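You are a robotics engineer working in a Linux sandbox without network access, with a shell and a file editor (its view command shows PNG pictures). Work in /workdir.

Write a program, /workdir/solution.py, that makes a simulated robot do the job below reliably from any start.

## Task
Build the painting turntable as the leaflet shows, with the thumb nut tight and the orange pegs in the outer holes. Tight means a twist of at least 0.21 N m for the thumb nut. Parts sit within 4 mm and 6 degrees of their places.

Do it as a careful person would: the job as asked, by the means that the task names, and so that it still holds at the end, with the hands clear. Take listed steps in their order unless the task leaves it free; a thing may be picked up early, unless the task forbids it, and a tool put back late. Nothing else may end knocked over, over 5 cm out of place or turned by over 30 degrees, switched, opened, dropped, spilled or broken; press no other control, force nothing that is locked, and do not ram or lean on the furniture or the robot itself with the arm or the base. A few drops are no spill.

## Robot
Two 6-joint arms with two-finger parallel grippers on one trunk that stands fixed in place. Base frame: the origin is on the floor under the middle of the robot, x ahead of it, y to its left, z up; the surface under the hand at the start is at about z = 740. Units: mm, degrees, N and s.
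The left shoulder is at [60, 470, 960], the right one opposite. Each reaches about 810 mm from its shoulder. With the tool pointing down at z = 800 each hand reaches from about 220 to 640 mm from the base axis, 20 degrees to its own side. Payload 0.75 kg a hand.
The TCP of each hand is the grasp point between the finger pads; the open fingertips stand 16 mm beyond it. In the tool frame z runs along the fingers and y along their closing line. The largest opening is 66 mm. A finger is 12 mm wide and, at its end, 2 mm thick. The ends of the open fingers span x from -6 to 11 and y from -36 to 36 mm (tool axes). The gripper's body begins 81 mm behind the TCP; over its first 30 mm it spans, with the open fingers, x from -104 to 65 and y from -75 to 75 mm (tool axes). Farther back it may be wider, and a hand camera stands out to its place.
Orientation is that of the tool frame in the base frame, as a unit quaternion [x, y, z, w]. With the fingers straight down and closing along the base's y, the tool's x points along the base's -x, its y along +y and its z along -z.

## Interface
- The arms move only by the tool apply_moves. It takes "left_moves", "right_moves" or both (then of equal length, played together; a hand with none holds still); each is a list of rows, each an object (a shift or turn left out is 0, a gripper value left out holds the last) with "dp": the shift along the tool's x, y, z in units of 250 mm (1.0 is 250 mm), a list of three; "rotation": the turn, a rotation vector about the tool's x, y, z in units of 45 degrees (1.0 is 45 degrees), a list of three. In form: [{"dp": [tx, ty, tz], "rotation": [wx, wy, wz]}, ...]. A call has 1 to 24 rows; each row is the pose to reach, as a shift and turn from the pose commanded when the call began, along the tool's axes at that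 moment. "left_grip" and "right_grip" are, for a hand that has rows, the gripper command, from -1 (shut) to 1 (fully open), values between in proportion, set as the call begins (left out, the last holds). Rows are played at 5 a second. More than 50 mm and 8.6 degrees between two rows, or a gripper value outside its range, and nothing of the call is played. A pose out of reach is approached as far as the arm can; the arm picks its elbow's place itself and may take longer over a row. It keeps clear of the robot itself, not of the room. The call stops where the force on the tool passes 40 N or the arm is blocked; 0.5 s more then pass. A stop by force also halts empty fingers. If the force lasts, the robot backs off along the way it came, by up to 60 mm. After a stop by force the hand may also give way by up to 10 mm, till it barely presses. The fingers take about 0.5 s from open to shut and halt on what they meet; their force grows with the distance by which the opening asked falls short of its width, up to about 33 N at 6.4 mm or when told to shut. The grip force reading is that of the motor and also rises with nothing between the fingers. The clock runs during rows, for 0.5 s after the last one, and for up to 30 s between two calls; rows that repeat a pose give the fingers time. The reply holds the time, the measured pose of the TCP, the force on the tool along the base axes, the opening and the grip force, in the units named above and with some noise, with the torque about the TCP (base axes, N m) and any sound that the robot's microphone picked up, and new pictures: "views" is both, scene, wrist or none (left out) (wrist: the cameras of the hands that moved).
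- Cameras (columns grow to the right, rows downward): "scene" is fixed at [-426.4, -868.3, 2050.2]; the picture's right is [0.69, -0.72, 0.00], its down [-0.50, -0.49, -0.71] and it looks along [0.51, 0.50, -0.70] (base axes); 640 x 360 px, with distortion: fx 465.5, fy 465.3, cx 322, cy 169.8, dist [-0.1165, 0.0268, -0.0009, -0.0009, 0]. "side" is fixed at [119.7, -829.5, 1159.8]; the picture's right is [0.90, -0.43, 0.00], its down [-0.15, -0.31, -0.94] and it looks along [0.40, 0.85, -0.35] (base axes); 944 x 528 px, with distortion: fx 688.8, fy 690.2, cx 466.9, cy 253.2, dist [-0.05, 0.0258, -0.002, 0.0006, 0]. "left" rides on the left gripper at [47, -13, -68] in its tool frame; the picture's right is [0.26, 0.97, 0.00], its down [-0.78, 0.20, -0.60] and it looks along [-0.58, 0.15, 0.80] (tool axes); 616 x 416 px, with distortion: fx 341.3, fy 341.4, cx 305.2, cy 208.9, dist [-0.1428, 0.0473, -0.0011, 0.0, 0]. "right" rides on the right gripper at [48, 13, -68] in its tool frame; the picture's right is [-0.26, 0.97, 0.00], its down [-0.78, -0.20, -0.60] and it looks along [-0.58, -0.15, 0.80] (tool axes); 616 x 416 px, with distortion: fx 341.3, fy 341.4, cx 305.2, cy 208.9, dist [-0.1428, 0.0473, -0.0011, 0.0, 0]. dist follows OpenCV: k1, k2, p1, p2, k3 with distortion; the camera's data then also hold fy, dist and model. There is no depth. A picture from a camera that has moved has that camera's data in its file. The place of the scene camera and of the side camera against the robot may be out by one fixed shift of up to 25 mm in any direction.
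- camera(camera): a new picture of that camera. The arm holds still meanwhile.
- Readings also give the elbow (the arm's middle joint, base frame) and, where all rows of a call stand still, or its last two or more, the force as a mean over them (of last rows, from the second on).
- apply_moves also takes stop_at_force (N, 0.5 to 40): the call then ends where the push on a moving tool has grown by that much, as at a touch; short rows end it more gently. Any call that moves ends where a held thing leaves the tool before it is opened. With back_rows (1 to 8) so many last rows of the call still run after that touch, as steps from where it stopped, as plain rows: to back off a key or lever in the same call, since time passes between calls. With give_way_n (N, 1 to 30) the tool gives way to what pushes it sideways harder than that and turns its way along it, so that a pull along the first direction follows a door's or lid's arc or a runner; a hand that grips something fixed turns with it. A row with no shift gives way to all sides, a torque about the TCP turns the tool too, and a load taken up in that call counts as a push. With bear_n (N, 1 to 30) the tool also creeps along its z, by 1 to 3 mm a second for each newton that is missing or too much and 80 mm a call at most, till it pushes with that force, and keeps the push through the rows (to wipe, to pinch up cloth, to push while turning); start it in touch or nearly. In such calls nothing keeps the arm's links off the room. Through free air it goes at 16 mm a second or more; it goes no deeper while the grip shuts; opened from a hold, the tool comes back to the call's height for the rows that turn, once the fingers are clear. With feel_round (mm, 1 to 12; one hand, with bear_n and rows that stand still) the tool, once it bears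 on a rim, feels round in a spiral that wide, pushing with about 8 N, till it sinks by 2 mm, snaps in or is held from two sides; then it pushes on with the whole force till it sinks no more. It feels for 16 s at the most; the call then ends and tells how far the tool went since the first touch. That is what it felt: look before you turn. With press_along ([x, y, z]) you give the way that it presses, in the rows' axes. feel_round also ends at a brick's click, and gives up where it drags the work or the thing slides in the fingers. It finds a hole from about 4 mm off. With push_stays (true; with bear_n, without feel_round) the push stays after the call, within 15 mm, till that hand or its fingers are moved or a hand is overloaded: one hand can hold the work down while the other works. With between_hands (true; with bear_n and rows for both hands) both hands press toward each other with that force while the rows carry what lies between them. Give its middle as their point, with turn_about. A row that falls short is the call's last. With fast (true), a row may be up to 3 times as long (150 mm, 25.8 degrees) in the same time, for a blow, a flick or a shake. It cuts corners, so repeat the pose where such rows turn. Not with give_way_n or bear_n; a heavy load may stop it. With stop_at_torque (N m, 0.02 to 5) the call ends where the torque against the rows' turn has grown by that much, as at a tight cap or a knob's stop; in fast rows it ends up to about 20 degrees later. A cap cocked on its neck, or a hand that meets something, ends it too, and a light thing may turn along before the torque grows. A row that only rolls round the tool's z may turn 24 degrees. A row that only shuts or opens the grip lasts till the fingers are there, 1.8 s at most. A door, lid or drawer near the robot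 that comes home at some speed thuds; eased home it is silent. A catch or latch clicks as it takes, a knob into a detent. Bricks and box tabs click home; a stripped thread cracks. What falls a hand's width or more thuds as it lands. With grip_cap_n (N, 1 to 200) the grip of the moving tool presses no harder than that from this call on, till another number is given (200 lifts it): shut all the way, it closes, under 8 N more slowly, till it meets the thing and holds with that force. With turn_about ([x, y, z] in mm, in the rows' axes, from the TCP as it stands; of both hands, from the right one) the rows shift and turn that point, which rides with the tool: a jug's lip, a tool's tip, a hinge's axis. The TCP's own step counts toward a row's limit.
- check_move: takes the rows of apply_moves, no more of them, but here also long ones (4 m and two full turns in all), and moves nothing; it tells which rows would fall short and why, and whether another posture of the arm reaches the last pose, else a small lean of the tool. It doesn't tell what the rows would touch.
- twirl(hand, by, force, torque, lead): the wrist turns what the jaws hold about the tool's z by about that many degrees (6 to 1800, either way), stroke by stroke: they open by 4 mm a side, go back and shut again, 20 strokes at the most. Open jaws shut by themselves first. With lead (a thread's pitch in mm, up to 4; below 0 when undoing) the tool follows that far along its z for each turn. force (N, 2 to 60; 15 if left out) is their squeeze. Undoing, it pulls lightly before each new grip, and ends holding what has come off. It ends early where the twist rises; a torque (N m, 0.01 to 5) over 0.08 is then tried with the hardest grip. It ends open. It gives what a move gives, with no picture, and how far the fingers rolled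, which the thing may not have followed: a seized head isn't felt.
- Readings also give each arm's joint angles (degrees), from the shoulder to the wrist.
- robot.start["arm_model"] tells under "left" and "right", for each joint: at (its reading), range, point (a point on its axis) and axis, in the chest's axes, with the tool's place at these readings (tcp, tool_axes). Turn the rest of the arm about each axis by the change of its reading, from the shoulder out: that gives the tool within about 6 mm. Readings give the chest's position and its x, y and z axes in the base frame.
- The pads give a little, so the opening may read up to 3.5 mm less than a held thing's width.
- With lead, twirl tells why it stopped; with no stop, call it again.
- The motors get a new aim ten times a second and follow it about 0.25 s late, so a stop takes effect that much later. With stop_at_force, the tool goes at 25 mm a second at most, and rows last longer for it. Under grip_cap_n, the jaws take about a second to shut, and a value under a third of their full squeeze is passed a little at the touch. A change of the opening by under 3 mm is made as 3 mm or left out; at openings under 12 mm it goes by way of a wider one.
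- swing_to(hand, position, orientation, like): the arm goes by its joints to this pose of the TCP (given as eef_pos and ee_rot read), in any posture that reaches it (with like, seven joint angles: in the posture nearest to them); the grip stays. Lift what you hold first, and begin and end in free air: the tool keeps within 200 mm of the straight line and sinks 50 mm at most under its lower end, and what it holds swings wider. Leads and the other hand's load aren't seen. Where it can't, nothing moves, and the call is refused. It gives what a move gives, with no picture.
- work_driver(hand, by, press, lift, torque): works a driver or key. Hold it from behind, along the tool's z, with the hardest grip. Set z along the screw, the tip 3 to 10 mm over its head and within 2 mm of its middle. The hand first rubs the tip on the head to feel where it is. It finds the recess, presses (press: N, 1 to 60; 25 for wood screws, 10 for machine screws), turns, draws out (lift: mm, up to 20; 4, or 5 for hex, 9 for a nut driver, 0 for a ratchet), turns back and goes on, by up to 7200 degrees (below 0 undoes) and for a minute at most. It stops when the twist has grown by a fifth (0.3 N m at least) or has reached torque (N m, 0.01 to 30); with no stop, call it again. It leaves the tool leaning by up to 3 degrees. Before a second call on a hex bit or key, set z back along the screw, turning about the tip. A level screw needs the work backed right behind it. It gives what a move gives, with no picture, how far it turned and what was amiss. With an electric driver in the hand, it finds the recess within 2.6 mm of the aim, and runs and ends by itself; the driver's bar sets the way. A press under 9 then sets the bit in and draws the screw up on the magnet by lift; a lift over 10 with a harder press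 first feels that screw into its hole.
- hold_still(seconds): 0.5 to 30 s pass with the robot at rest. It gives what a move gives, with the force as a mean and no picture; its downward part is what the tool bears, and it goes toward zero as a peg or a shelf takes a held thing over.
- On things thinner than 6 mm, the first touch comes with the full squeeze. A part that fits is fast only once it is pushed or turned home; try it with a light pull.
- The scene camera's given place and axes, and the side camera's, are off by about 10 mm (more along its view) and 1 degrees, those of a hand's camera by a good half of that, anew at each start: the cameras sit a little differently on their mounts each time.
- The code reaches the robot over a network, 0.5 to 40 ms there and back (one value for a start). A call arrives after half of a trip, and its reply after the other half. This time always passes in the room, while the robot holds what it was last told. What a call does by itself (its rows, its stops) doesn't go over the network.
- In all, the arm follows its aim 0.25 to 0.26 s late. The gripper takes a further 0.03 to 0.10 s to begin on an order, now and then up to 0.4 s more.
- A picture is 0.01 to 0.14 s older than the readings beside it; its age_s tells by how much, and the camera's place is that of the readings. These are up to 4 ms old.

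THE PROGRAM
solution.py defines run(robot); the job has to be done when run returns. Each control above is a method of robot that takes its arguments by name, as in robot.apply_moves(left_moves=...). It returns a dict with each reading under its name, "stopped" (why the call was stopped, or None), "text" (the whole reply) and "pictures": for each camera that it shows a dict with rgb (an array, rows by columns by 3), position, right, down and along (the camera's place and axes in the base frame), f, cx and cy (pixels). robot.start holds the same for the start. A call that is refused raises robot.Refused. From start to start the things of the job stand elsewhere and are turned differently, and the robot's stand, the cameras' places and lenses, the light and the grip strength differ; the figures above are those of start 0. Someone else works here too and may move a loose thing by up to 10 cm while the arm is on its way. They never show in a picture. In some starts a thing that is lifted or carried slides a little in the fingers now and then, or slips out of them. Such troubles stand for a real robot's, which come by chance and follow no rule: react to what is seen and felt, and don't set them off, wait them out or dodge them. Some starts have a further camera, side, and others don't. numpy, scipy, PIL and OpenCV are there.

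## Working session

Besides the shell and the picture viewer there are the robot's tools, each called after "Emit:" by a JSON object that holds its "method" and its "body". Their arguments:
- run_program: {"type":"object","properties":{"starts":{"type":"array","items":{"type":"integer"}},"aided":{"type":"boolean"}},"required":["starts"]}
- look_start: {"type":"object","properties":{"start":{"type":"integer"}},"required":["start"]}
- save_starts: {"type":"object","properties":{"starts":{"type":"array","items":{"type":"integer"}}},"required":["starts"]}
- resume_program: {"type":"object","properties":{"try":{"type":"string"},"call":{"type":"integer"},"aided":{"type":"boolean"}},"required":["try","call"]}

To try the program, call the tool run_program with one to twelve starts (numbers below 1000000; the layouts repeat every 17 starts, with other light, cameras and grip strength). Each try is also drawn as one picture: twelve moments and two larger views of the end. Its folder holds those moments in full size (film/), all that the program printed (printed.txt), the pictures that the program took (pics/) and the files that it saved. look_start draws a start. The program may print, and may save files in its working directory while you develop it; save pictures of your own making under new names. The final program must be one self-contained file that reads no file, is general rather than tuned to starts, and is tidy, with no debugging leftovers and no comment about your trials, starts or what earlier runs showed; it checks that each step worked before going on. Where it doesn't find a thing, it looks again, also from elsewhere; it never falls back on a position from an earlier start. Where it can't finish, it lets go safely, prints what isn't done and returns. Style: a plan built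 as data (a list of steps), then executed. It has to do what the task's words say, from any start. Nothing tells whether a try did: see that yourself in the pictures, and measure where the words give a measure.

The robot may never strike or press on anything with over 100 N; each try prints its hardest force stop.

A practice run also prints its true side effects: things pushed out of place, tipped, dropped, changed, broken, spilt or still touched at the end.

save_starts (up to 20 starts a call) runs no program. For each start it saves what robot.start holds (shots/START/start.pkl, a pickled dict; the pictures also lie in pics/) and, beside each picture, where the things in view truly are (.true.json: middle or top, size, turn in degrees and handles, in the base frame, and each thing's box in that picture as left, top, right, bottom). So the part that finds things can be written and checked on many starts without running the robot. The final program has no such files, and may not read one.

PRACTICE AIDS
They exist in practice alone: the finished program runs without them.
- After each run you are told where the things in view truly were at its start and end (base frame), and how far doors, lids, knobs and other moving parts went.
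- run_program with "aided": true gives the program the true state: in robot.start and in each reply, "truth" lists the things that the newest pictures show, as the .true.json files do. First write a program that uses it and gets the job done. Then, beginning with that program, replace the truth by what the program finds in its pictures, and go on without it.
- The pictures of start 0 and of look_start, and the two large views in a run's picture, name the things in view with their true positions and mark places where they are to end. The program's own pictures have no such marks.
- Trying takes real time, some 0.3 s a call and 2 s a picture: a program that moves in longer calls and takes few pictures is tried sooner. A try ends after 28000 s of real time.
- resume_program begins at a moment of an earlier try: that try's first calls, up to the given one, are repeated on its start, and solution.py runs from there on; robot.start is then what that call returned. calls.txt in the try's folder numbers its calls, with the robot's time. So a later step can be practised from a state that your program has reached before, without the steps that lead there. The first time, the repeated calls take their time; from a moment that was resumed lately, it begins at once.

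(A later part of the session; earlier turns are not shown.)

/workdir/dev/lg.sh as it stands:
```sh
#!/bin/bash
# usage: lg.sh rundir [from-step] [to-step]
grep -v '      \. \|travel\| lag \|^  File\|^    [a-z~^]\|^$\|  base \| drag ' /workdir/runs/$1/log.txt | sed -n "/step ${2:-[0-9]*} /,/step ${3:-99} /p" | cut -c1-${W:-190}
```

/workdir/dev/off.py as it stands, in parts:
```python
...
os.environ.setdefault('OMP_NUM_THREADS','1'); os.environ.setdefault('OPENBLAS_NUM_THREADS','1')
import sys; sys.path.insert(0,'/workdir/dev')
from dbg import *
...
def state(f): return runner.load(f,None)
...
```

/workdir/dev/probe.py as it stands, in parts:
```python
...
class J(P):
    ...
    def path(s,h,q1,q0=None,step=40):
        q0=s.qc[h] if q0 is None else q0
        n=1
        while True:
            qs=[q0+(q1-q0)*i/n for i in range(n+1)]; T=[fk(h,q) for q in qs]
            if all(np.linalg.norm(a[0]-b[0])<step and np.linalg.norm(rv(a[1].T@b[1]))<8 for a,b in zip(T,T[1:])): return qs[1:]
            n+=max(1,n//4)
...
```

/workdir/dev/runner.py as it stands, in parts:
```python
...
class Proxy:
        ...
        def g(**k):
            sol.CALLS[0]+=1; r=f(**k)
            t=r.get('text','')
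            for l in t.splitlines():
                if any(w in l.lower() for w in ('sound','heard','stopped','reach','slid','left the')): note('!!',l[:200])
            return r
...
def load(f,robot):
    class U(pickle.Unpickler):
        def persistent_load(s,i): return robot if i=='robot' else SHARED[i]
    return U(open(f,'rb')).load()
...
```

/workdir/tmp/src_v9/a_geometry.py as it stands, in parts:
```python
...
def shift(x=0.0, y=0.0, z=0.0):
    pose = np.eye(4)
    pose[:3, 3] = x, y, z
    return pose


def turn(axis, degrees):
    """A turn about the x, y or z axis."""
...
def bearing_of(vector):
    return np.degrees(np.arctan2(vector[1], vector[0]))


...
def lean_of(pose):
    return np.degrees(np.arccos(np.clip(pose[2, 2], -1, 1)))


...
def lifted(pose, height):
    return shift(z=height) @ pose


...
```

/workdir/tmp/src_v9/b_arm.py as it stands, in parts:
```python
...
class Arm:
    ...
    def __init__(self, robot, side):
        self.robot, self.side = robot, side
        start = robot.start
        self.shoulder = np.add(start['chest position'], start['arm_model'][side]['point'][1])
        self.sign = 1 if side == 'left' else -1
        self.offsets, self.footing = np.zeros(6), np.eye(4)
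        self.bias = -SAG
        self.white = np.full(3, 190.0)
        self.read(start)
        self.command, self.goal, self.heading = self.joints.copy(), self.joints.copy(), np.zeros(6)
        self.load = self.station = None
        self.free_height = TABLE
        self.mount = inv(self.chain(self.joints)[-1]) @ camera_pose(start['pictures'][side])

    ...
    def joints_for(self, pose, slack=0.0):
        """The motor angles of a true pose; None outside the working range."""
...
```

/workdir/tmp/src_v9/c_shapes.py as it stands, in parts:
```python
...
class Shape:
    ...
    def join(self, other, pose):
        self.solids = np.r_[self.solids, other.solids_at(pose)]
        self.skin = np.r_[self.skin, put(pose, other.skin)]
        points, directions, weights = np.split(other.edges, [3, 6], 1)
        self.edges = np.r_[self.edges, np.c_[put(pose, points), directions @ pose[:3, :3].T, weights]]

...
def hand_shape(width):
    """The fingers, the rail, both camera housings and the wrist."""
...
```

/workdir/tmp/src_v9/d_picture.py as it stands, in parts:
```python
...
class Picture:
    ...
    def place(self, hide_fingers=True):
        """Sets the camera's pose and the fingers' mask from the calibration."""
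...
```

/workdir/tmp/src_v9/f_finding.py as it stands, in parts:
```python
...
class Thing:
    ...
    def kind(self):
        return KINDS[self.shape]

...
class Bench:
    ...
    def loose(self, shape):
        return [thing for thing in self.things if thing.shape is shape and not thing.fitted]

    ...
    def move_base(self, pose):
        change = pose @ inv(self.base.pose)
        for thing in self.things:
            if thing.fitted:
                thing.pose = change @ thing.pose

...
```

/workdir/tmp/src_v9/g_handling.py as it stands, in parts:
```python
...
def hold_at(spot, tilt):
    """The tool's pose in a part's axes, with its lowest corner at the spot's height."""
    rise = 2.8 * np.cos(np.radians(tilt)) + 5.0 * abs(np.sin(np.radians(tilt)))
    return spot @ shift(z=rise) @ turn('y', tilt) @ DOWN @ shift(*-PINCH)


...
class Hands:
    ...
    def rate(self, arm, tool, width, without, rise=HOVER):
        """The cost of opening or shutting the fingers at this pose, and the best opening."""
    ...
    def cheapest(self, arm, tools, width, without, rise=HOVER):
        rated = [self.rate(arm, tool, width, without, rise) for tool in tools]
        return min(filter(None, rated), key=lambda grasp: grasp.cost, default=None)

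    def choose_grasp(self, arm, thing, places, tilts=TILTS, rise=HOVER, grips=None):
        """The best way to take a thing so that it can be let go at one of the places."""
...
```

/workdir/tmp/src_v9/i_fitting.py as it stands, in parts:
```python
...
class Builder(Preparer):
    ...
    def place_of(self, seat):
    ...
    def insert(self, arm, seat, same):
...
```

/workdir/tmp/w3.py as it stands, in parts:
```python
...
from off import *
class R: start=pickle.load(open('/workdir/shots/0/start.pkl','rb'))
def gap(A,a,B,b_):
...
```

View /workdir/tmp/m.png

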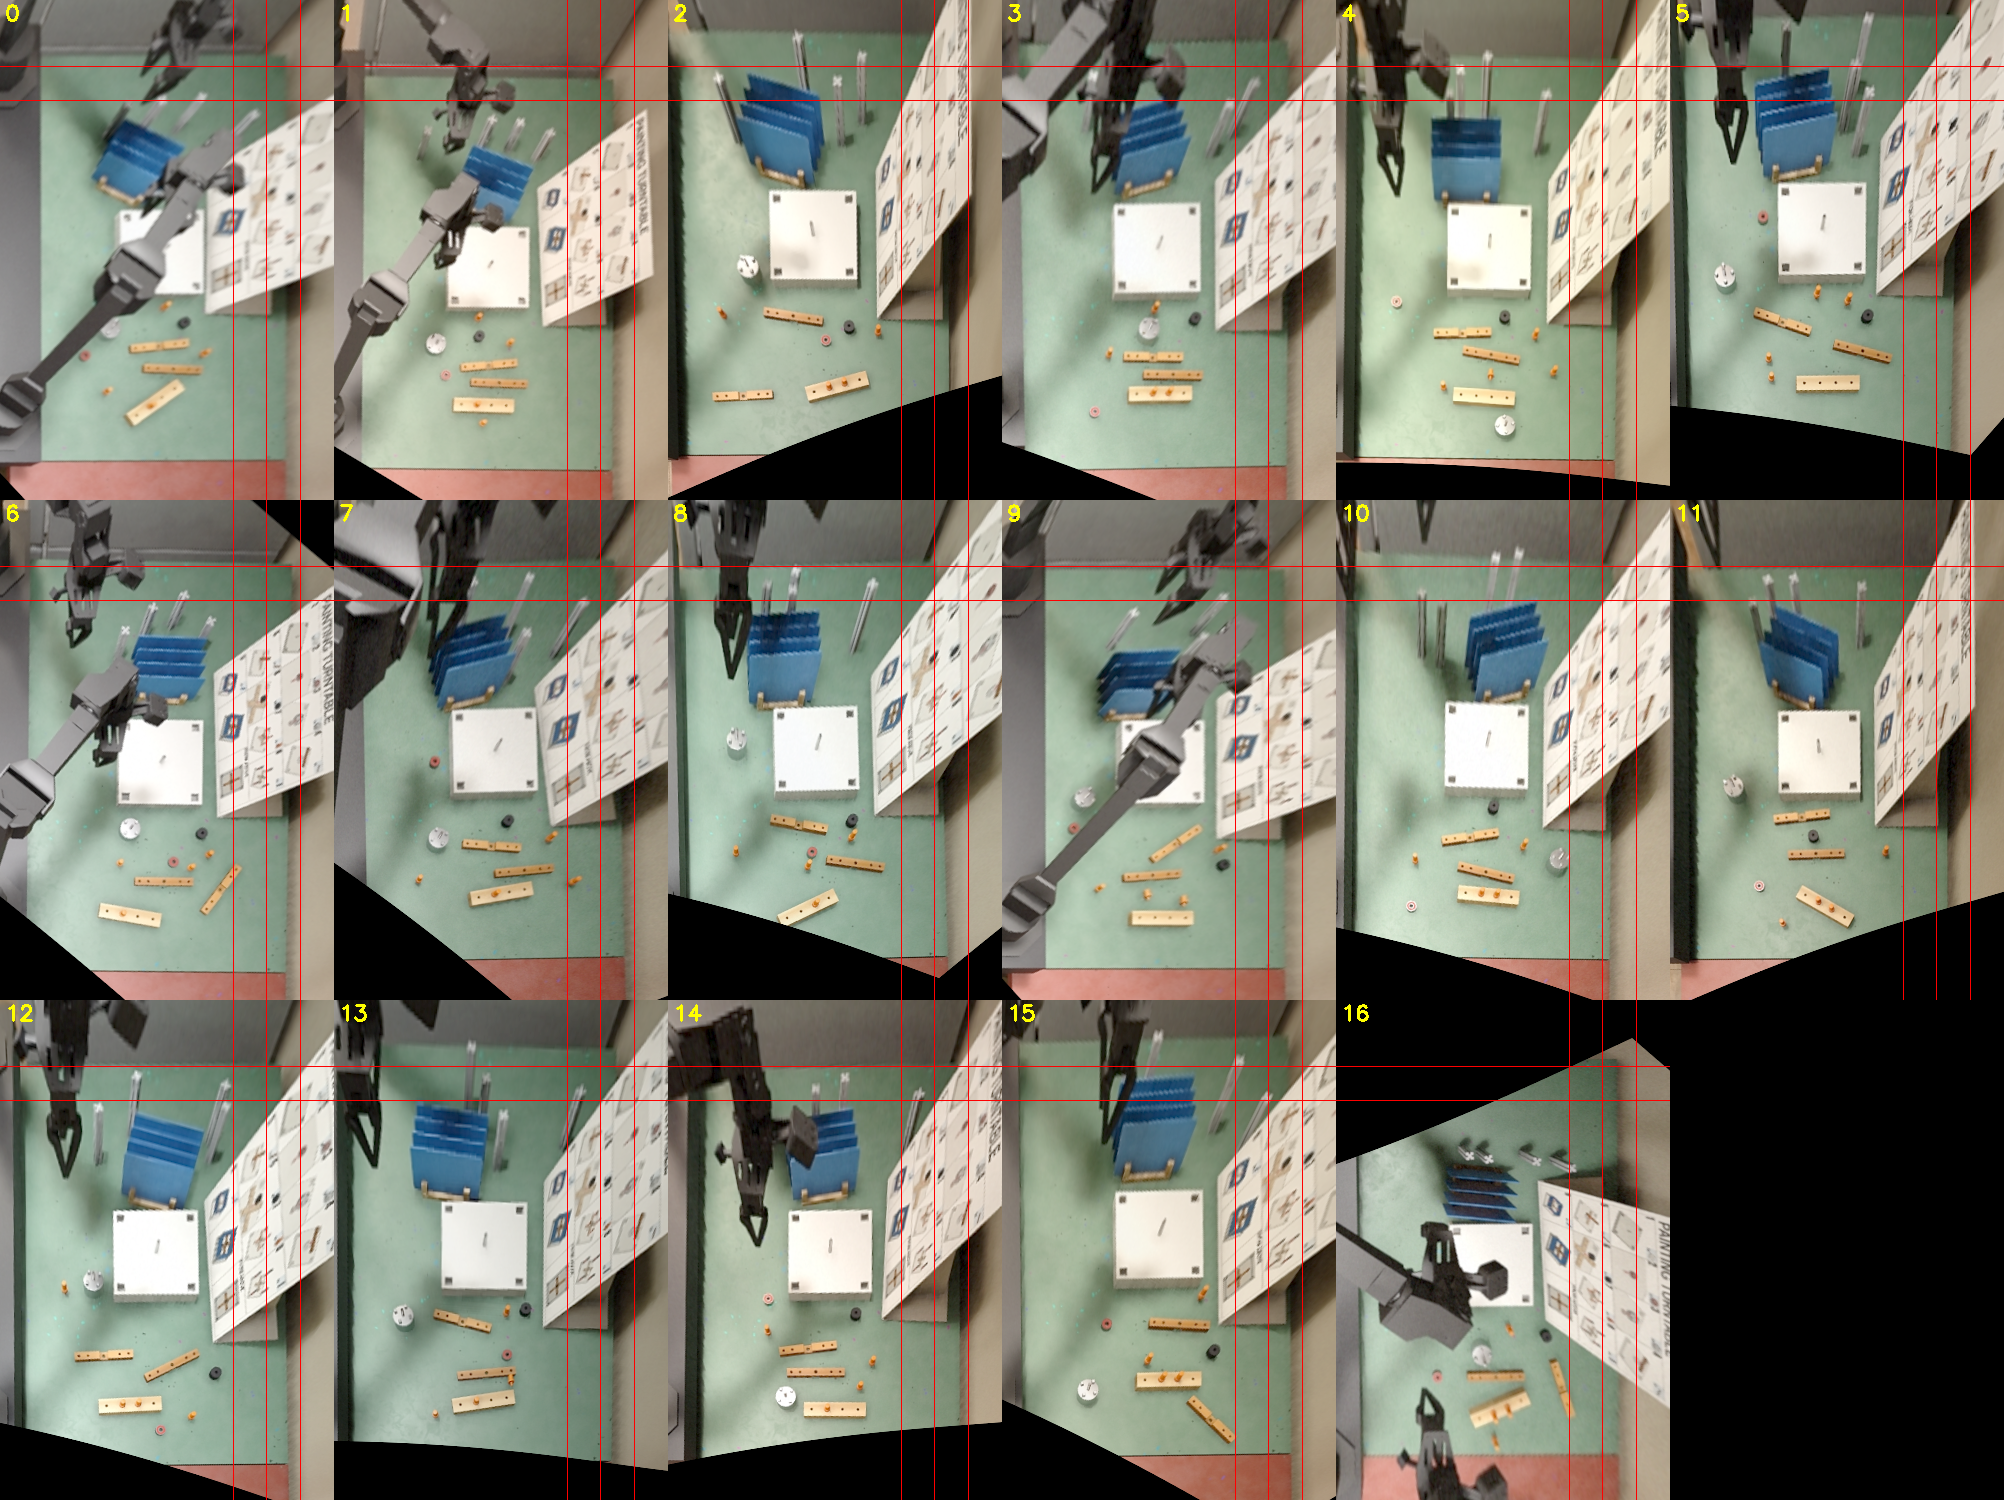

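```bash
cd /workdir && cat > tmp/q4.py <<'E'
import sys; sys.path.insert(0,'/workdir/dev')
from off import *
np.set_printoptions(precision=1,suppress=True,linewidth=200)
st=pickle.load(open('/workdir/shots/0/start.pkl','rb')); print(st['arm_model']['right']['range'])
for f in ('/workdir/runs/062_start75/state_17_800.pkl','/workdir/runs/062_start92/state_17_777.pkl'):
    b=state(f); arm=b.arms['right']; peg=b.bench.loose(PEG)[0]; print(at(peg.pose),arm.offsets,norm((at(peg.pose)-arm.shoulder)[:2]),at(arm.footing@shift(*arm.shoulder))-arm.shoulder)
    for h in (20.5,24):
      for tilt in (-44,-47,-49,-51,-53,-55,-57,-60,-63):
        yaw=bearing_of(at(peg.pose)-arm.shoulder)
        tool=shift(*at(peg.pose))@turn('z',yaw)@hold_at(shift(z=h),tilt)
        j=arm.joints_for(tool,200); g=b.rate(arm,tool,13,(peg,))
        hand=hand_shape(25)
        print(h,tilt,j,arm.joints_for(lifted(tool,50),200),'low %.1f'%(put(tool,hand.skin[hand.skin[:,2]<-10])[:,2].min()-TABLE),g and round(g.cost,1))
E
python3 tmp/q4.py; awk '$1>=800 && $1<=815' runs/062_start75/log.txt | cut -c1-190 | head -20; grep "thing peg" runs/*_start{7,24,41,58,75,92}/log.txt | grep " (7[6-9]" | cut -c1-90
```

```text
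[[-175.0, 175.0], [-104.0, 70.0], [0.0, 0.0], [2.0, 178.0], [-175.0, 175.0], [-105.0, 126.0], [-175.0, 175.0]]
[ 786.5 -360.8  740. ] [-0.7 -0.2  0.3  1.6  0.1  0.6] 734.7008031959863 [0.1 0.8 0.5]
20.5 -44 [ 9.2 70.  36.9 -1.6 28.9 -0.7] [ 9.2 64.6 37.9 -1.6 33.3 -0.7] low 44.2 None
20.5 -47 [ 9.2 68.  42.5 -1.5 22.3 -0.7] [ 9.2 62.5 43.8 -1.6 26.6 -0.7] low 38.8 6.2
20.5 -49 [ 9.2 67.1 45.6 -1.5 18.2 -0.7] [ 9.2 61.4 47.  -1.5 22.4 -0.7] low 35.2 6.2
20.5 -51 [ 9.2 66.4 48.2 -1.5 14.3 -0.8] [ 9.2 60.6 49.9 -1.5 18.4 -0.7] low 31.6 None
20.5 -53 [ 9.2 65.8 50.5 -1.4 10.5 -0.9] [ 9.2 59.9 52.4 -1.5 14.6 -0.8] low 28.0 None
20.5 -55 [ 9.2 65.5 52.5 -1.3  6.8 -1. ] [ 9.2 59.4 54.6 -1.4 10.8 -0.9] low 24.3 None
20.5 -57 [ 9.2 65.3 54.3 -0.8  3.2 -1.4] [ 9.2 59.1 56.6 -1.3  7.2 -1. ] low 20.7 None
20.5 -60 [   9.2   65.2   56.6  176.8    1.7 -179. ] [ 9.2 58.8 59.2 -0.2  1.9 -2. ] low 15.2 None
20.5 -63 [   9.2   65.4   58.4  177.9    6.7 -180.2] [   9.2   58.8   61.3  177.4    3.  -179.7] low 9.8 None
24 -44 [ 9.2 69.5 37.1 -1.6 29.2 -0.7] [ 9.2 64.3 37.9 -1.6 33.7 -0.7] low 47.7 None
24 -47 [ 9.2 67.6 42.7 -1.5 22.6 -0.7] [ 9.2 62.1 43.8 -1.6 26.9 -0.7] low 42.3 6.1
24 -49 [ 9.2 66.6 45.8 -1.5 18.5 -0.7] [ 9.2 61.  47.  -1.5 22.8 -0.7] low 38.7 6.0
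24 -51 [ 9.2 65.9 48.4 -1.5 14.5 -0.8] [ 9.2 60.2 49.9 -1.5 18.8 -0.7] low 35.1 None
24 -53 [ 9.2 65.4 50.7 -1.4 10.7 -0.9] [ 9.2 59.5 52.4 -1.5 14.9 -0.8] low 31.5 None
24 -55 [ 9.2 65.  52.8 -1.3  7.  -1. ] [ 9.2 59.  54.7 -1.4 11.2 -0.8] low 27.8 None
24 -57 [ 9.2 64.8 54.6 -0.9  3.5 -1.4] [ 9.2 58.7 56.7 -1.3  7.5 -1. ] low 24.2 None
24 -60 [   9.2   64.7   56.9  176.5    1.5 -178.8] [ 9.2 58.4 59.3 -0.4  2.2 -1.8] low 18.7 None
24 -63 [   9.2   64.9   58.7  177.9    6.5 -180.2] [   9.2   58.4   61.4  177.3    2.7 -179.6] low 13.3 None
[ 786.6 -360.7  740. ] [-0.7 -0.2  0.3  1.6  0.2  0.5] 734.8064728178168 [0.1 0.9 0.5]
20.5 -44 [ 9.2 70.  36.9 -1.6 28.9 -0.6] [ 9.2 64.7 37.9 -1.6 33.3 -0.6] low 44.2 None
20.5 -47 [ 9.2 68.1 42.5 -1.5 22.3 -0.6] [ 9.2 62.5 43.7 -1.6 26.6 -0.6] low 38.8 6.2
20.5 -49 [ 9.2 67.1 45.5 -1.5 18.2 -0.7] [ 9.2 61.4 47.  -1.5 22.4 -0.6] low 35.2 6.2
20.5 -51 [ 9.2 66.4 48.1 -1.5 14.2 -0.7] [ 9.2 60.6 49.8 -1.5 18.4 -0.7] low 31.6 None
20.5 -53 [ 9.2 65.9 50.5 -1.4 10.5 -0.8] [ 9.2 59.9 52.3 -1.5 14.5 -0.7] low 28.0 None
20.5 -55 [ 9.2 65.5 52.5 -1.3  6.8 -0.9] [ 9.2 59.5 54.6 -1.4 10.8 -0.8] low 24.3 None
20.5 -57 [ 9.2 65.3 54.3 -0.8  3.2 -1.4] [ 9.2 59.1 56.5 -1.3  7.2 -0.9] low 20.7 None
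20.5 -60 [   9.2   65.2   56.6  176.7    1.6 -178.9] [ 9.2 58.8 59.1 -0.2  1.8 -2. ] low 15.2 None
20.5 -63 [   9.2   65.4   58.4  177.9    6.6 -180.1] [   9.2   58.8   61.3  177.4    3.  -179.5] low 9.8 None
24 -44 [ 9.2 69.6 37.1 -1.6 29.2 -0.6] [ 9.2 64.4 37.8 -1.6 33.6 -0.6] low 47.7 None
24 -47 [ 9.2 67.6 42.6 -1.5 22.5 -0.6] [ 9.2 62.2 43.7 -1.6 26.9 -0.6] low 42.3 6.1
24 -49 [ 9.2 66.7 45.7 -1.5 18.4 -0.7] [ 9.2 61.1 47.  -1.5 22.7 -0.6] low 38.7 6.0
24 -51 [ 9.2 66.  48.3 -1.5 14.5 -0.7] [ 9.2 60.2 49.8 -1.5 18.7 -0.7] low 35.1 None
24 -53 [ 9.2 65.4 50.7 -1.4 10.7 -0.8] [ 9.2 59.6 52.4 -1.5 14.9 -0.7] low 31.5 None
24 -55 [ 9.2 65.1 52.7 -1.3  7.  -0.9] [ 9.2 59.1 54.6 -1.4 11.1 -0.8] low 27.8 None
24 -57 [ 9.2 64.8 54.5 -0.9  3.4 -1.3] [ 9.2 58.7 56.6 -1.3  7.5 -0.9] low 24.2 None
24 -60 [   9.2   64.7   56.8  176.4    1.4 -178.6] [ 9.2 58.4 59.2 -0.4  2.2 -1.8] low 18.7 None
24 -63 [   9.2   64.9   58.7  177.9    6.4 -180.1] [   9.2   58.4   61.4  177.2    2.6 -179.4] low 13.3 None
 800   cross [(332.2 36.6 777.2 y104.2 l0.3) m0.88 s0.44 t1.00] spin -1.29
 800 fitted peg [(261.2 20.9 804.6 y-166.8 l1.0) m0.89 s0.87 t0.46] off [ 0.3 -0.6 -0.6 -1.  -0.2  0.1]
 800 === step 17 fit peg 4 wall 1849 cpu 208
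 800   travel left 1 5.00 25.00
 801   lag left [-1.6 -5.1  1. ]
 802   travel right 1 7.50 19.20
 803   lag right [0.2 2.4 6.7]
 804   work [(331.9 37.7 768.4 y-2.8 l0.0) m0.86 s0.77 t1.00] was (331.8 36.8 768.3 y-2.8 l0.0)
 804   cross [(332.2 37.2 777.0 y104.2 l0.2) m0.83 s0.91 t1.00] spin 0.02
 804   grasp peg (786.5 -360.8 740.0 y0.0 l0.0) tool (778.7 -360.8 777.1 y-180.0 l131.0) cost 15.04 opening 35
 805   travel right 1 3.90 21.90
 806   lag right [-1.1  3.5 -1.2]
 807   see peg [(790.1 -360.8 740.9 y0.0 l0.0) m0.79 s1.00 t0.85] moved [ 3.7 -0.   0.9]
 808       . r z792.9 e [-4.7  7.7 -7.9] r [1.  1.7 0.4] dq [ 0.4   0.55 -0.51  3.26  1.27 -2.24] tr [-0.3  0.   1.1 -3.2 -1.9  1.9] F [-9. -2.  2.]  
 809       . r z792.9 e [-0.4  1.  -0.8] r [ 0.   0.4 -0. ] dq [ 0.08  0.24 -0.56  0.58  0.69 -0.48] tr [-0.4 -0.2  1.6 -3.4 -2.4  2.2] F [-9. -3.  2.]  
 810       . r z792.9 e [0.1 1.3 0.2] r [ 0.1 -0.3  0.3] dq [ 0.04 -0.11  0.32  0.13 -0.55 -0.13] tr [-0.4  0.   1.1 -3.3 -1.6  2.1] F [-8. -2.  3.]  
 811       . r z792.9 e [-0.2 -0.8 -0.7] r [-0.1  0.2 -0.1] dq [-0.04  0.08 -0.12  0.03  0.21 -0.06] tr [-0.3 -0.1  1.4 -3.3 -2.1  2.1] F [-8. -2.  3.]  
 812   see peg [(790.6 -360.9 740.6 y-0.0 l0.0) m0.73 s1.00 t0.91] moved [ 0.5 -0.1 -0.4]
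 813 TROUBLE fit peg 4 a place is out of the reach of the right arm Traceback (most recent call last):
 814       . r z793.3 e [ 0.6 -0.1  0.5] r [ 0.  -0.3 -0.1] dq [ 0.01 -0.    0.04 -0.45 -0.24  0.53] tr [-0.4 -0.7  1.5 -2.7 -1.6  1.5] F [ 2.  0. -0.] hold 
runs/045_start7/log.txt:  68 thing peg (786.5 -362.2 740.0 y-0.0 l0.0)
runs/046_start7/log.txt:  68 thing peg (786.9 -361.3 740.0 y-0.0 l0.0)
runs/048_start7/log.txt:  68 thing peg (786.4 -361.5 740.0 y0.0 l0.0)
runs/053_start58/log.txt:  68 thing peg (786.7 -361.2 740.0 y-0.0 l0.0)
runs/060_start75/log.txt:  68 thing peg (787.0 -361.1 740.0 y-0.0 l0.0)
runs/062_start75/log.txt:  68 thing peg (786.5 -360.8 740.0 y0.0 l0.0)
runs/062_start92/log.txt:  68 thing peg (786.6 -360.7 740.0 y0.0 l0.0)grep: runs/*_start24/log.txt: No such file or directory
grep: runs/*_start41/log.txt: No such file or directory
```

```bash
cd /workdir && W=150 dev/lg.sh 062_start91 3 4 | grep "work\|hold\|dragged\|TROUBLE" | cut -c1-130; for s in 71 75 88 89 90 92 94 95 96 98 99; do echo $s $(W=150 dev/lg.sh 062_start$s 3 4 | grep "  work" | sed 's/.*work \[(\([^)]*\)).*/[\1]/' | sed 's/ 76[0-9.]* / /; s/ l0.0//'); done
```

```text
  70   work [(558.8 -40.9 767.5 y-0.9 l0.0) m0.85 s0.77 t1.00] was (558.8 -40.8 767.8 y-1.0 l0.0)
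  70 hold (556.6 -41.8 790.6 y-155.9 l156.0)
 111 dragged (374.8 -4.6 767.8 y-3.7 l0.0)
 118   work [(377.7 -5.2 767.7 y0.9 l0.0) m0.85 s0.77 t1.00] was (374.8 -4.6 767.8 y-3.7 l0.0)
 118 hold (377.9 -4.8 790.0 y-114.1 l168.0)
 143 dragged (332.8 40.8 767.8 y-6.9 l0.0)
 150   work [(332.8 41.5 767.8 y0.6 l0.0) m0.86 s0.75 t1.00] was (332.8 40.8 767.8 y-6.9 l0.0)
 150 hold (333.0 41.9 790.0 y-114.4 l168.0)
 168 dragged (332.3 40.6 767.8 y-6.9 l0.0)
 175   work [(332.7 40.6 767.9 y0.4 l0.0) m0.85 s0.75 t1.00] was (332.3 40.6 767.8 y-6.9 l0.0)
 175 hold (332.9 41.0 790.0 y-114.6 l168.0)
 193 dragged (332.6 40.4 767.8 y-6.7 l0.0)
 200   work [(332.1 40.2 767.9 y0.4 l0.0) m0.85 s0.75 t1.00] was (332.6 40.4 767.8 y-6.7 l0.0)
 200 hold (332.3 40.6 790.0 y-114.6 l168.0)
 218 dragged (331.9 40.5 767.8 y-6.1 l0.0)
 222 TROUBLE draw the base nearer the base does not get to its place Traceback (most recent call last):
 232   work [(332.3 40.7 767.9 y0.4 l0.0) m0.86 s0.75 t1.00] was (331.9 40.5 767.8 y-6.1 l0.0)
 232 hold (332.5 41.1 790.0 y-114.6 l168.0)
 250 dragged (331.9 40.1 767.8 y-6.4 l0.0)
 257   work [(332.6 40.1 767.9 y0.4 l0.0) m0.86 s0.75 t1.00] was (331.9 40.1 767.8 y-6.4 l0.0)
 257 hold (332.8 40.5 790.0 y-114.6 l168.0)
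 275 dragged (332.8 40.6 767.8 y-6.6 l0.0)
 282   work [(332.0 40.6 767.9 y0.3 l0.0) m0.87 s0.75 t1.00] was (332.8 40.6 767.8 y-6.6 l0.0)
 282 hold (332.2 41.0 790.0 y-114.7 l168.0)
 300 dragged (332.0 40.0 767.8 y-6.3 l0.0)
 307   work [(332.3 40.3 768.1 y0.3 l0.0) m0.86 s0.75 t1.00] was (332.0 40.0 767.8 y-6.3 l0.0)
 307 hold (332.5 40.7 790.0 y-114.7 l168.0)
 325 dragged (331.7 40.1 767.8 y-6.6 l0.0)
 332   work [(331.7 40.0 767.9 y0.3 l0.0) m0.85 s0.75 t1.00] was (331.7 40.1 767.8 y-6.6 l0.0)
 332 hold (331.9 40.4 790.0 y-114.7 l168.0)
 350 dragged (332.1 40.1 767.8 y-6.5 l0.0)
 354 TROUBLE draw the base nearer the base does not get to its place Traceback (most recent call last):
 364   work [(331.8 40.0 767.8 y0.2 l0.0) m0.87 s0.75 t1.00] was (332.1 40.1 767.8 y-6.5 l0.0)
 364 hold (332.0 40.4 790.0 y-114.8 l168.0)
 383 dragged (336.7 39.5 767.8 y-7.2 l0.0)
 390   work [(336.6 39.1 767.9 y-0.3 l0.0) m0.86 s0.75 t1.00] was (336.7 39.5 767.8 y-7.2 l0.0)
 390 hold (336.7 39.5 790.0 y-115.3 l168.0)
 407 dragged (334.7 36.8 767.8 y-6.9 l0.0)
 414   work [(334.6 36.5 767.9 y-0.0 l0.0) m0.86 s0.75 t1.00] was (334.7 36.8 767.8 y-6.9 l0.0)
 414 hold (334.8 36.9 790.0 y-115.0 l168.0)
 431 dragged (329.4 41.4 767.8 y-6.9 l0.0)
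 438   work [(329.5 42.0 767.8 y-0.9 l0.0) m0.86 s0.76 t1.00] was (329.4 41.4 767.8 y-6.9 l0.0)
 438 hold (329.7 42.3 790.0 y-115.9 l168.0)
 455 dragged (332.7 39.8 767.8 y-6.8 l0.0)
 462   work [(331.8 40.7 768.0 y-1.2 l0.0) m0.87 s0.76 t1.00] was (332.7 39.8 767.8 y-6.8 l0.0)
71 [558.9 -36.7 y-0.8] [385.4 -19.6 y-1.4] [322.0 11.4 y-2.6]
75 [560.5 20.2 y-0.3] [393.7 26.1 y-4.9] [331.7 37.6 y-2.9]
88 [559.2 -37.3 y-1.0] [384.0 -19.2 y-2.6] [329.1 8.9 y-3.5]
89 [561.5 15.4 y-0.6] [391.0 18.7 y-4.1] [330.6 33.3 y-3.0]
90 [559.0 18.5 y-0.2] [389.1 30.7 y-4.1] [324.3 51.3 y-2.4] [333.3 44.2 y-4.1]
92 [560.2 20.0 y-0.3] [391.4 26.6 y-4.3] [331.9 37.4 y-2.8]
94 [557.5 19.3 y0.0] [392.7 21.7 y-2.4] [331.0 27.1 y-0.7] [331.5 29.0 y-1.3] [331.3 36.9 y-2.6]
95 [560.1 22.4 y0.2] [382.6 35.2 y-5.3] [331.0 48.4 y-4.0]
96 [558.2 24.8 y0.4] [389.5 30.1 y-2.9] [325.1 51.3 y-2.8]
98 [561.4 21.4 y0.2] [390.1 30.9 y-7.9] [333.0 43.9 y-5.3]
99 [558.8 11.6 y-1.2] [385.4 24.8 y-8.9] [324.9 50.7 y-7.2]
```

```bash
cd /workdir && cat > tmp/q5.py <<'E'
import sys; sys.path.insert(0,'/workdir/dev')
from off import *
np.set_printoptions(precision=1,suppress=True,linewidth=200)
b=state('/workdir/runs/062_start89/state_24_1074.pkl'); arm=b.arms['left']; seat=PLAN[24][2]
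panel=max(b.bench.loose(PANEL),key=lambda t:at(t.pose)[1])
for x in (324,332,340):
  for y in (-10,10,40):
    row=[]
    for yaw in (4,1,-2,-5,-8):
        b.bench.move_base(shift(x,y,768)@turn('z',yaw)); place=b.place_of(seat); best=None
        for tilt,(w,spot) in itertools.product(seat.tilts,PANELS.grips):
            g=b.cheapest(arm,[place@s@hold_at(spot,tilt) for s in PANELS.alike],3,(panel,),seat.mouth+22)
            if g and (best is None or g.cost+abs(tilt)/8<best[0]): best=(g.cost+abs(tilt)/8,tilt,spot[0,3],arm.joints_for(g.tool)[[1,2,4]],arm.joints_for(lifted(g.tool,102))[[2,4]])
        row.append('%5.1f %3d %3d J3 %2.0f J5 %2.0f'%(best[0],best[1],best[2],best[4][0],best[3][2]) if best else '-'*25)
    print(x,y,' | '.join(row))
E
python3 tmp/q5.py; grep -h -A12 "step 24" runs/062_start{71,91,94}/log.txt | grep grasp | cut -c1-150
```

```text
324 -10   4.8 -12 -25 J3 49 J5 65 |   5.5 -24 -25 J3 63 J5 52 |   5.5 -24 -25 J3 59 J5 55 |   5.5 -24 -25 J3 56 J5 57 |   5.7 -24 -25 J3 52 J5 60
324 10   4.2 -12 -25 J3 56 J5 63 |   4.3 -12 -25 J3 53 J5 64 |   4.6 -12 -25 J3 50 J5 66 |   5.3 -12 -25 J3 47 J5 68 |   5.5 -24 -25 J3 59 J5 58
324 40   3.8   0 -25 J3 49 J5 75 |   4.2 -12 -25 J3 63 J5 61 |   4.2 -12 -25 J3 60 J5 62 |   4.2 -12 -25 J3 58 J5 64 |   4.2 -12 -25 J3 55 J5 65
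332 -10   5.5 -24 -25 J3 63 J5 51 |   5.5 -24 -25 J3 60 J5 53 |   5.5 -24 -25 J3 57 J5 56 |   5.6 -24 -25 J3 53 J5 58 |   6.1 -24 -25 J3 49 J5 61
332 10   4.2 -12 -25 J3 54 J5 64 |   4.6 -12 -25 J3 50 J5 65 |   5.2 -12 -25 J3 47 J5 67 |   5.5 -24 -25 J3 60 J5 56 |   5.5 -24 -25 J3 56 J5 59
332 40   4.2 -12 -25 J3 63 J5 60 |   4.2 -12 -25 J3 61 J5 62 |   4.2 -12 -25 J3 58 J5 63 |   4.2 -12 -25 J3 55 J5 65 |   4.4 -12 -25 J3 52 J5 67
340 -10   5.5 -24 -25 J3 61 J5 52 |   5.5 -24 -25 J3 58 J5 55 |   5.5 -24 -25 J3 54 J5 57 |   5.9 -24 -25 J3 50 J5 60 |   6.8 -24 -25 J3 46 J5 62
340 10   4.5 -12 -25 J3 51 J5 65 |   5.1 -12 -25 J3 47 J5 67 |   5.5 -24 -25 J3 60 J5 55 |   5.5 -24 -25 J3 57 J5 58 |   5.6 -24 -25 J3 53 J5 60
340 40   4.2 -12 -25 J3 61 J5 61 |   4.2 -12 -25 J3 58 J5 63 |   4.2 -12 -25 J3 55 J5 65 |   4.4 -12 -25 J3 52 J5 66 |   4.8 -12 -25 J3 49 J5 68
```

```bash
cd /workdir && cat > tmp/q5.py <<'E'
import sys; sys.path.insert(0,'/workdir/dev')
from off import *
np.set_printoptions(precision=1,suppress=True,linewidth=200)
import glob
for step in (19,20,23,24):
  b=state(glob.glob('/workdir/runs/062_start89/state_%d_*.pkl'%step)[0]); arm=b.arms['left']; seat=PLAN[step][2]; kind=KINDS[seat.part]
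  print(PLAN[step][0])
  panel=max(b.bench.loose(seat.part),key=lambda t:at(t.pose)[1])
  for x in (324,340):
   for y in (-10,10,40):
    row=[]
    for yaw in (4,0,-4,-8):
        b.bench.move_base(shift(x,y,768)@turn('z',yaw)); place=b.place_of(seat); best=None
        g=b.choose_grasp(arm,panel,[place@s for s in kind.alike],seat.tilts,seat.mouth+22)
        if g:
            hold=inv(panel.pose)@g.tool
            h=b.cheapest(arm,[place@s@hold for s in kind.alike],g.width,(panel,),seat.mouth+22)
        row.append('%5.1f lean %3d J3 %2.0f J5 %2.0f'%(g.cost,180-lean_of(g.tool),arm.joints_for(lifted(h.tool,seat.mouth+22))[2],arm.joints_for(h.tool)[4]) if g else '-'*26)
    print(x,y,' | '.join(row))
E
python3 tmp/q5.py
```

```text
fit post 1
324 -10  11.1 lean  35 J3 41 J5 51 |  13.4 lean  35 J3 36 J5 55 |  15.4 lean  46 J3 48 J5 47 |  16.6 lean  46 J3 43 J5 51
324 10   8.7 lean  35 J3 51 J5 48 |   9.4 lean  35 J3 47 J5 51 |  10.5 lean  35 J3 43 J5 55 |  12.2 lean  35 J3 39 J5 58
324 40   7.9 lean  23 J3 44 J5 61 |   8.4 lean  35 J3 59 J5 47 |   8.4 lean  35 J3 56 J5 50 |   8.6 lean  35 J3 53 J5 54
340 -10  14.9 lean  46 J3 51 J5 42 |  15.8 lean  46 J3 46 J5 46 |  17.3 lean  46 J3 41 J5 50 |  19.9 lean  46 J3 35 J5 55
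340 10  10.0 lean  35 J3 45 J5 51 |  11.5 lean  35 J3 40 J5 55 |  13.8 lean  35 J3 35 J5 58 |  15.8 lean  46 J3 46 J5 52
340 40   8.4 lean  35 J3 57 J5 47 |   8.5 lean  35 J3 54 J5 50 |   8.8 lean  35 J3 50 J5 53 |   9.4 lean  35 J3 47 J5 56
fit post 2
324 -10   6.5 lean  11 J3 46 J5 68 |   6.0 lean  11 J3 50 J5 66 |   6.6 lean  11 J3 55 J5 65 |   6.9 lean  12 J3 55 J5 65
324 10   5.2 lean  12 J3 53 J5 65 |   5.5 lean  12 J3 57 J5 63 |   5.8 lean  11 J3 49 J5 75 |   5.1 lean   0 J3 46 J5 80
324 40   4.0 lean   0 J3 47 J5 80 |   3.2 lean   0 J3 51 J5 78 |   3.1 lean   0 J3 55 J5 76 |   3.4 lean   0 J3 60 J5 74
340 -10   6.1 lean  23 J3 62 J5 48 |   5.6 lean  11 J3 48 J5 67 |   5.1 lean  11 J3 52 J5 66 |   5.3 lean  11 J3 56 J5 64
340 10   4.7 lean  11 J3 54 J5 65 |   4.7 lean  12 J3 55 J5 65 |   4.8 lean  12 J3 58 J5 63 |   4.9 lean  11 J3 53 J5 72
340 40   4.5 lean  12 J3 64 J5 60 |   3.6 lean   0 J3 49 J5 79 |   3.0 lean   0 J3 53 J5 77 |   2.9 lean   0 J3 57 J5 75
fit panel 1
324 -10 -------------------------- | -------------------------- |  23.2 lean  44 J3 37 J5 72 |  19.9 lean  44 J3 46 J5 67
324 10  26.1 lean  49 J3 35 J5 78 |  21.2 lean  44 J3 42 J5 73 |  18.4 lean  36 J3 44 J5 69 |  16.6 lean  36 J3 46 J5 65
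324 40  15.4 lean  23 J3 36 J5 74 |  13.0 lean  23 J3 42 J5 70 |  11.5 lean  23 J3 47 J5 67 |  10.8 lean  23 J3 52 J5 64
340 -10 -------------------------- | -------------------------- |  24.1 lean  49 J3 39 J5 71 |  20.3 lean  44 J3 45 J5 66
340 10  27.4 lean  49 J3 33 J5 78 |  21.9 lean  44 J3 40 J5 72 |  19.2 lean  36 J3 42 J5 69 |  17.2 lean  36 J3 49 J5 64
340 40  17.7 lean  36 J3 42 J5 71 |  14.4 lean  23 J3 38 J5 71 |  12.3 lean  23 J3 44 J5 68 |  11.1 lean  23 J3 49 J5 64
fit panel 2
324 -10  10.8 lean  23 J3 58 J5 53 |  10.9 lean  23 J3 53 J5 56 |  11.5 lean  23 J3 48 J5 59 |  12.8 lean  23 J3 46 J5 61
324 10   9.6 lean  11 J3 49 J5 65 |  10.5 lean  11 J3 45 J5 67 |  10.8 lean  23 J3 56 J5 56 |  11.1 lean  23 J3 51 J5 59
324 40   8.5 lean  12 J3 57 J5 62 |   8.5 lean  12 J3 54 J5 64 |   8.9 lean  12 J3 50 J5 66 |   9.5 lean  11 J3 49 J5 67
340 -10  11.0 lean  23 J3 52 J5 55 |  11.7 lean  23 J3 47 J5 58 |  13.1 lean  23 J3 45 J5 60 |  14.6 lean  24 J3 46 J5 62
340 10  10.8 lean  12 J3 51 J5 65 |  10.8 lean  23 J3 55 J5 56 |  11.2 lean  23 J3 50 J5 59 |  12.3 lean  23 J3 45 J5 62
340 40   8.7 lean  12 J3 52 J5 65 |   9.2 lean  12 J3 48 J5 67 |   9.9 lean  11 J3 47 J5 68 |  10.8 lean  23 J3 56 J5 59
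```

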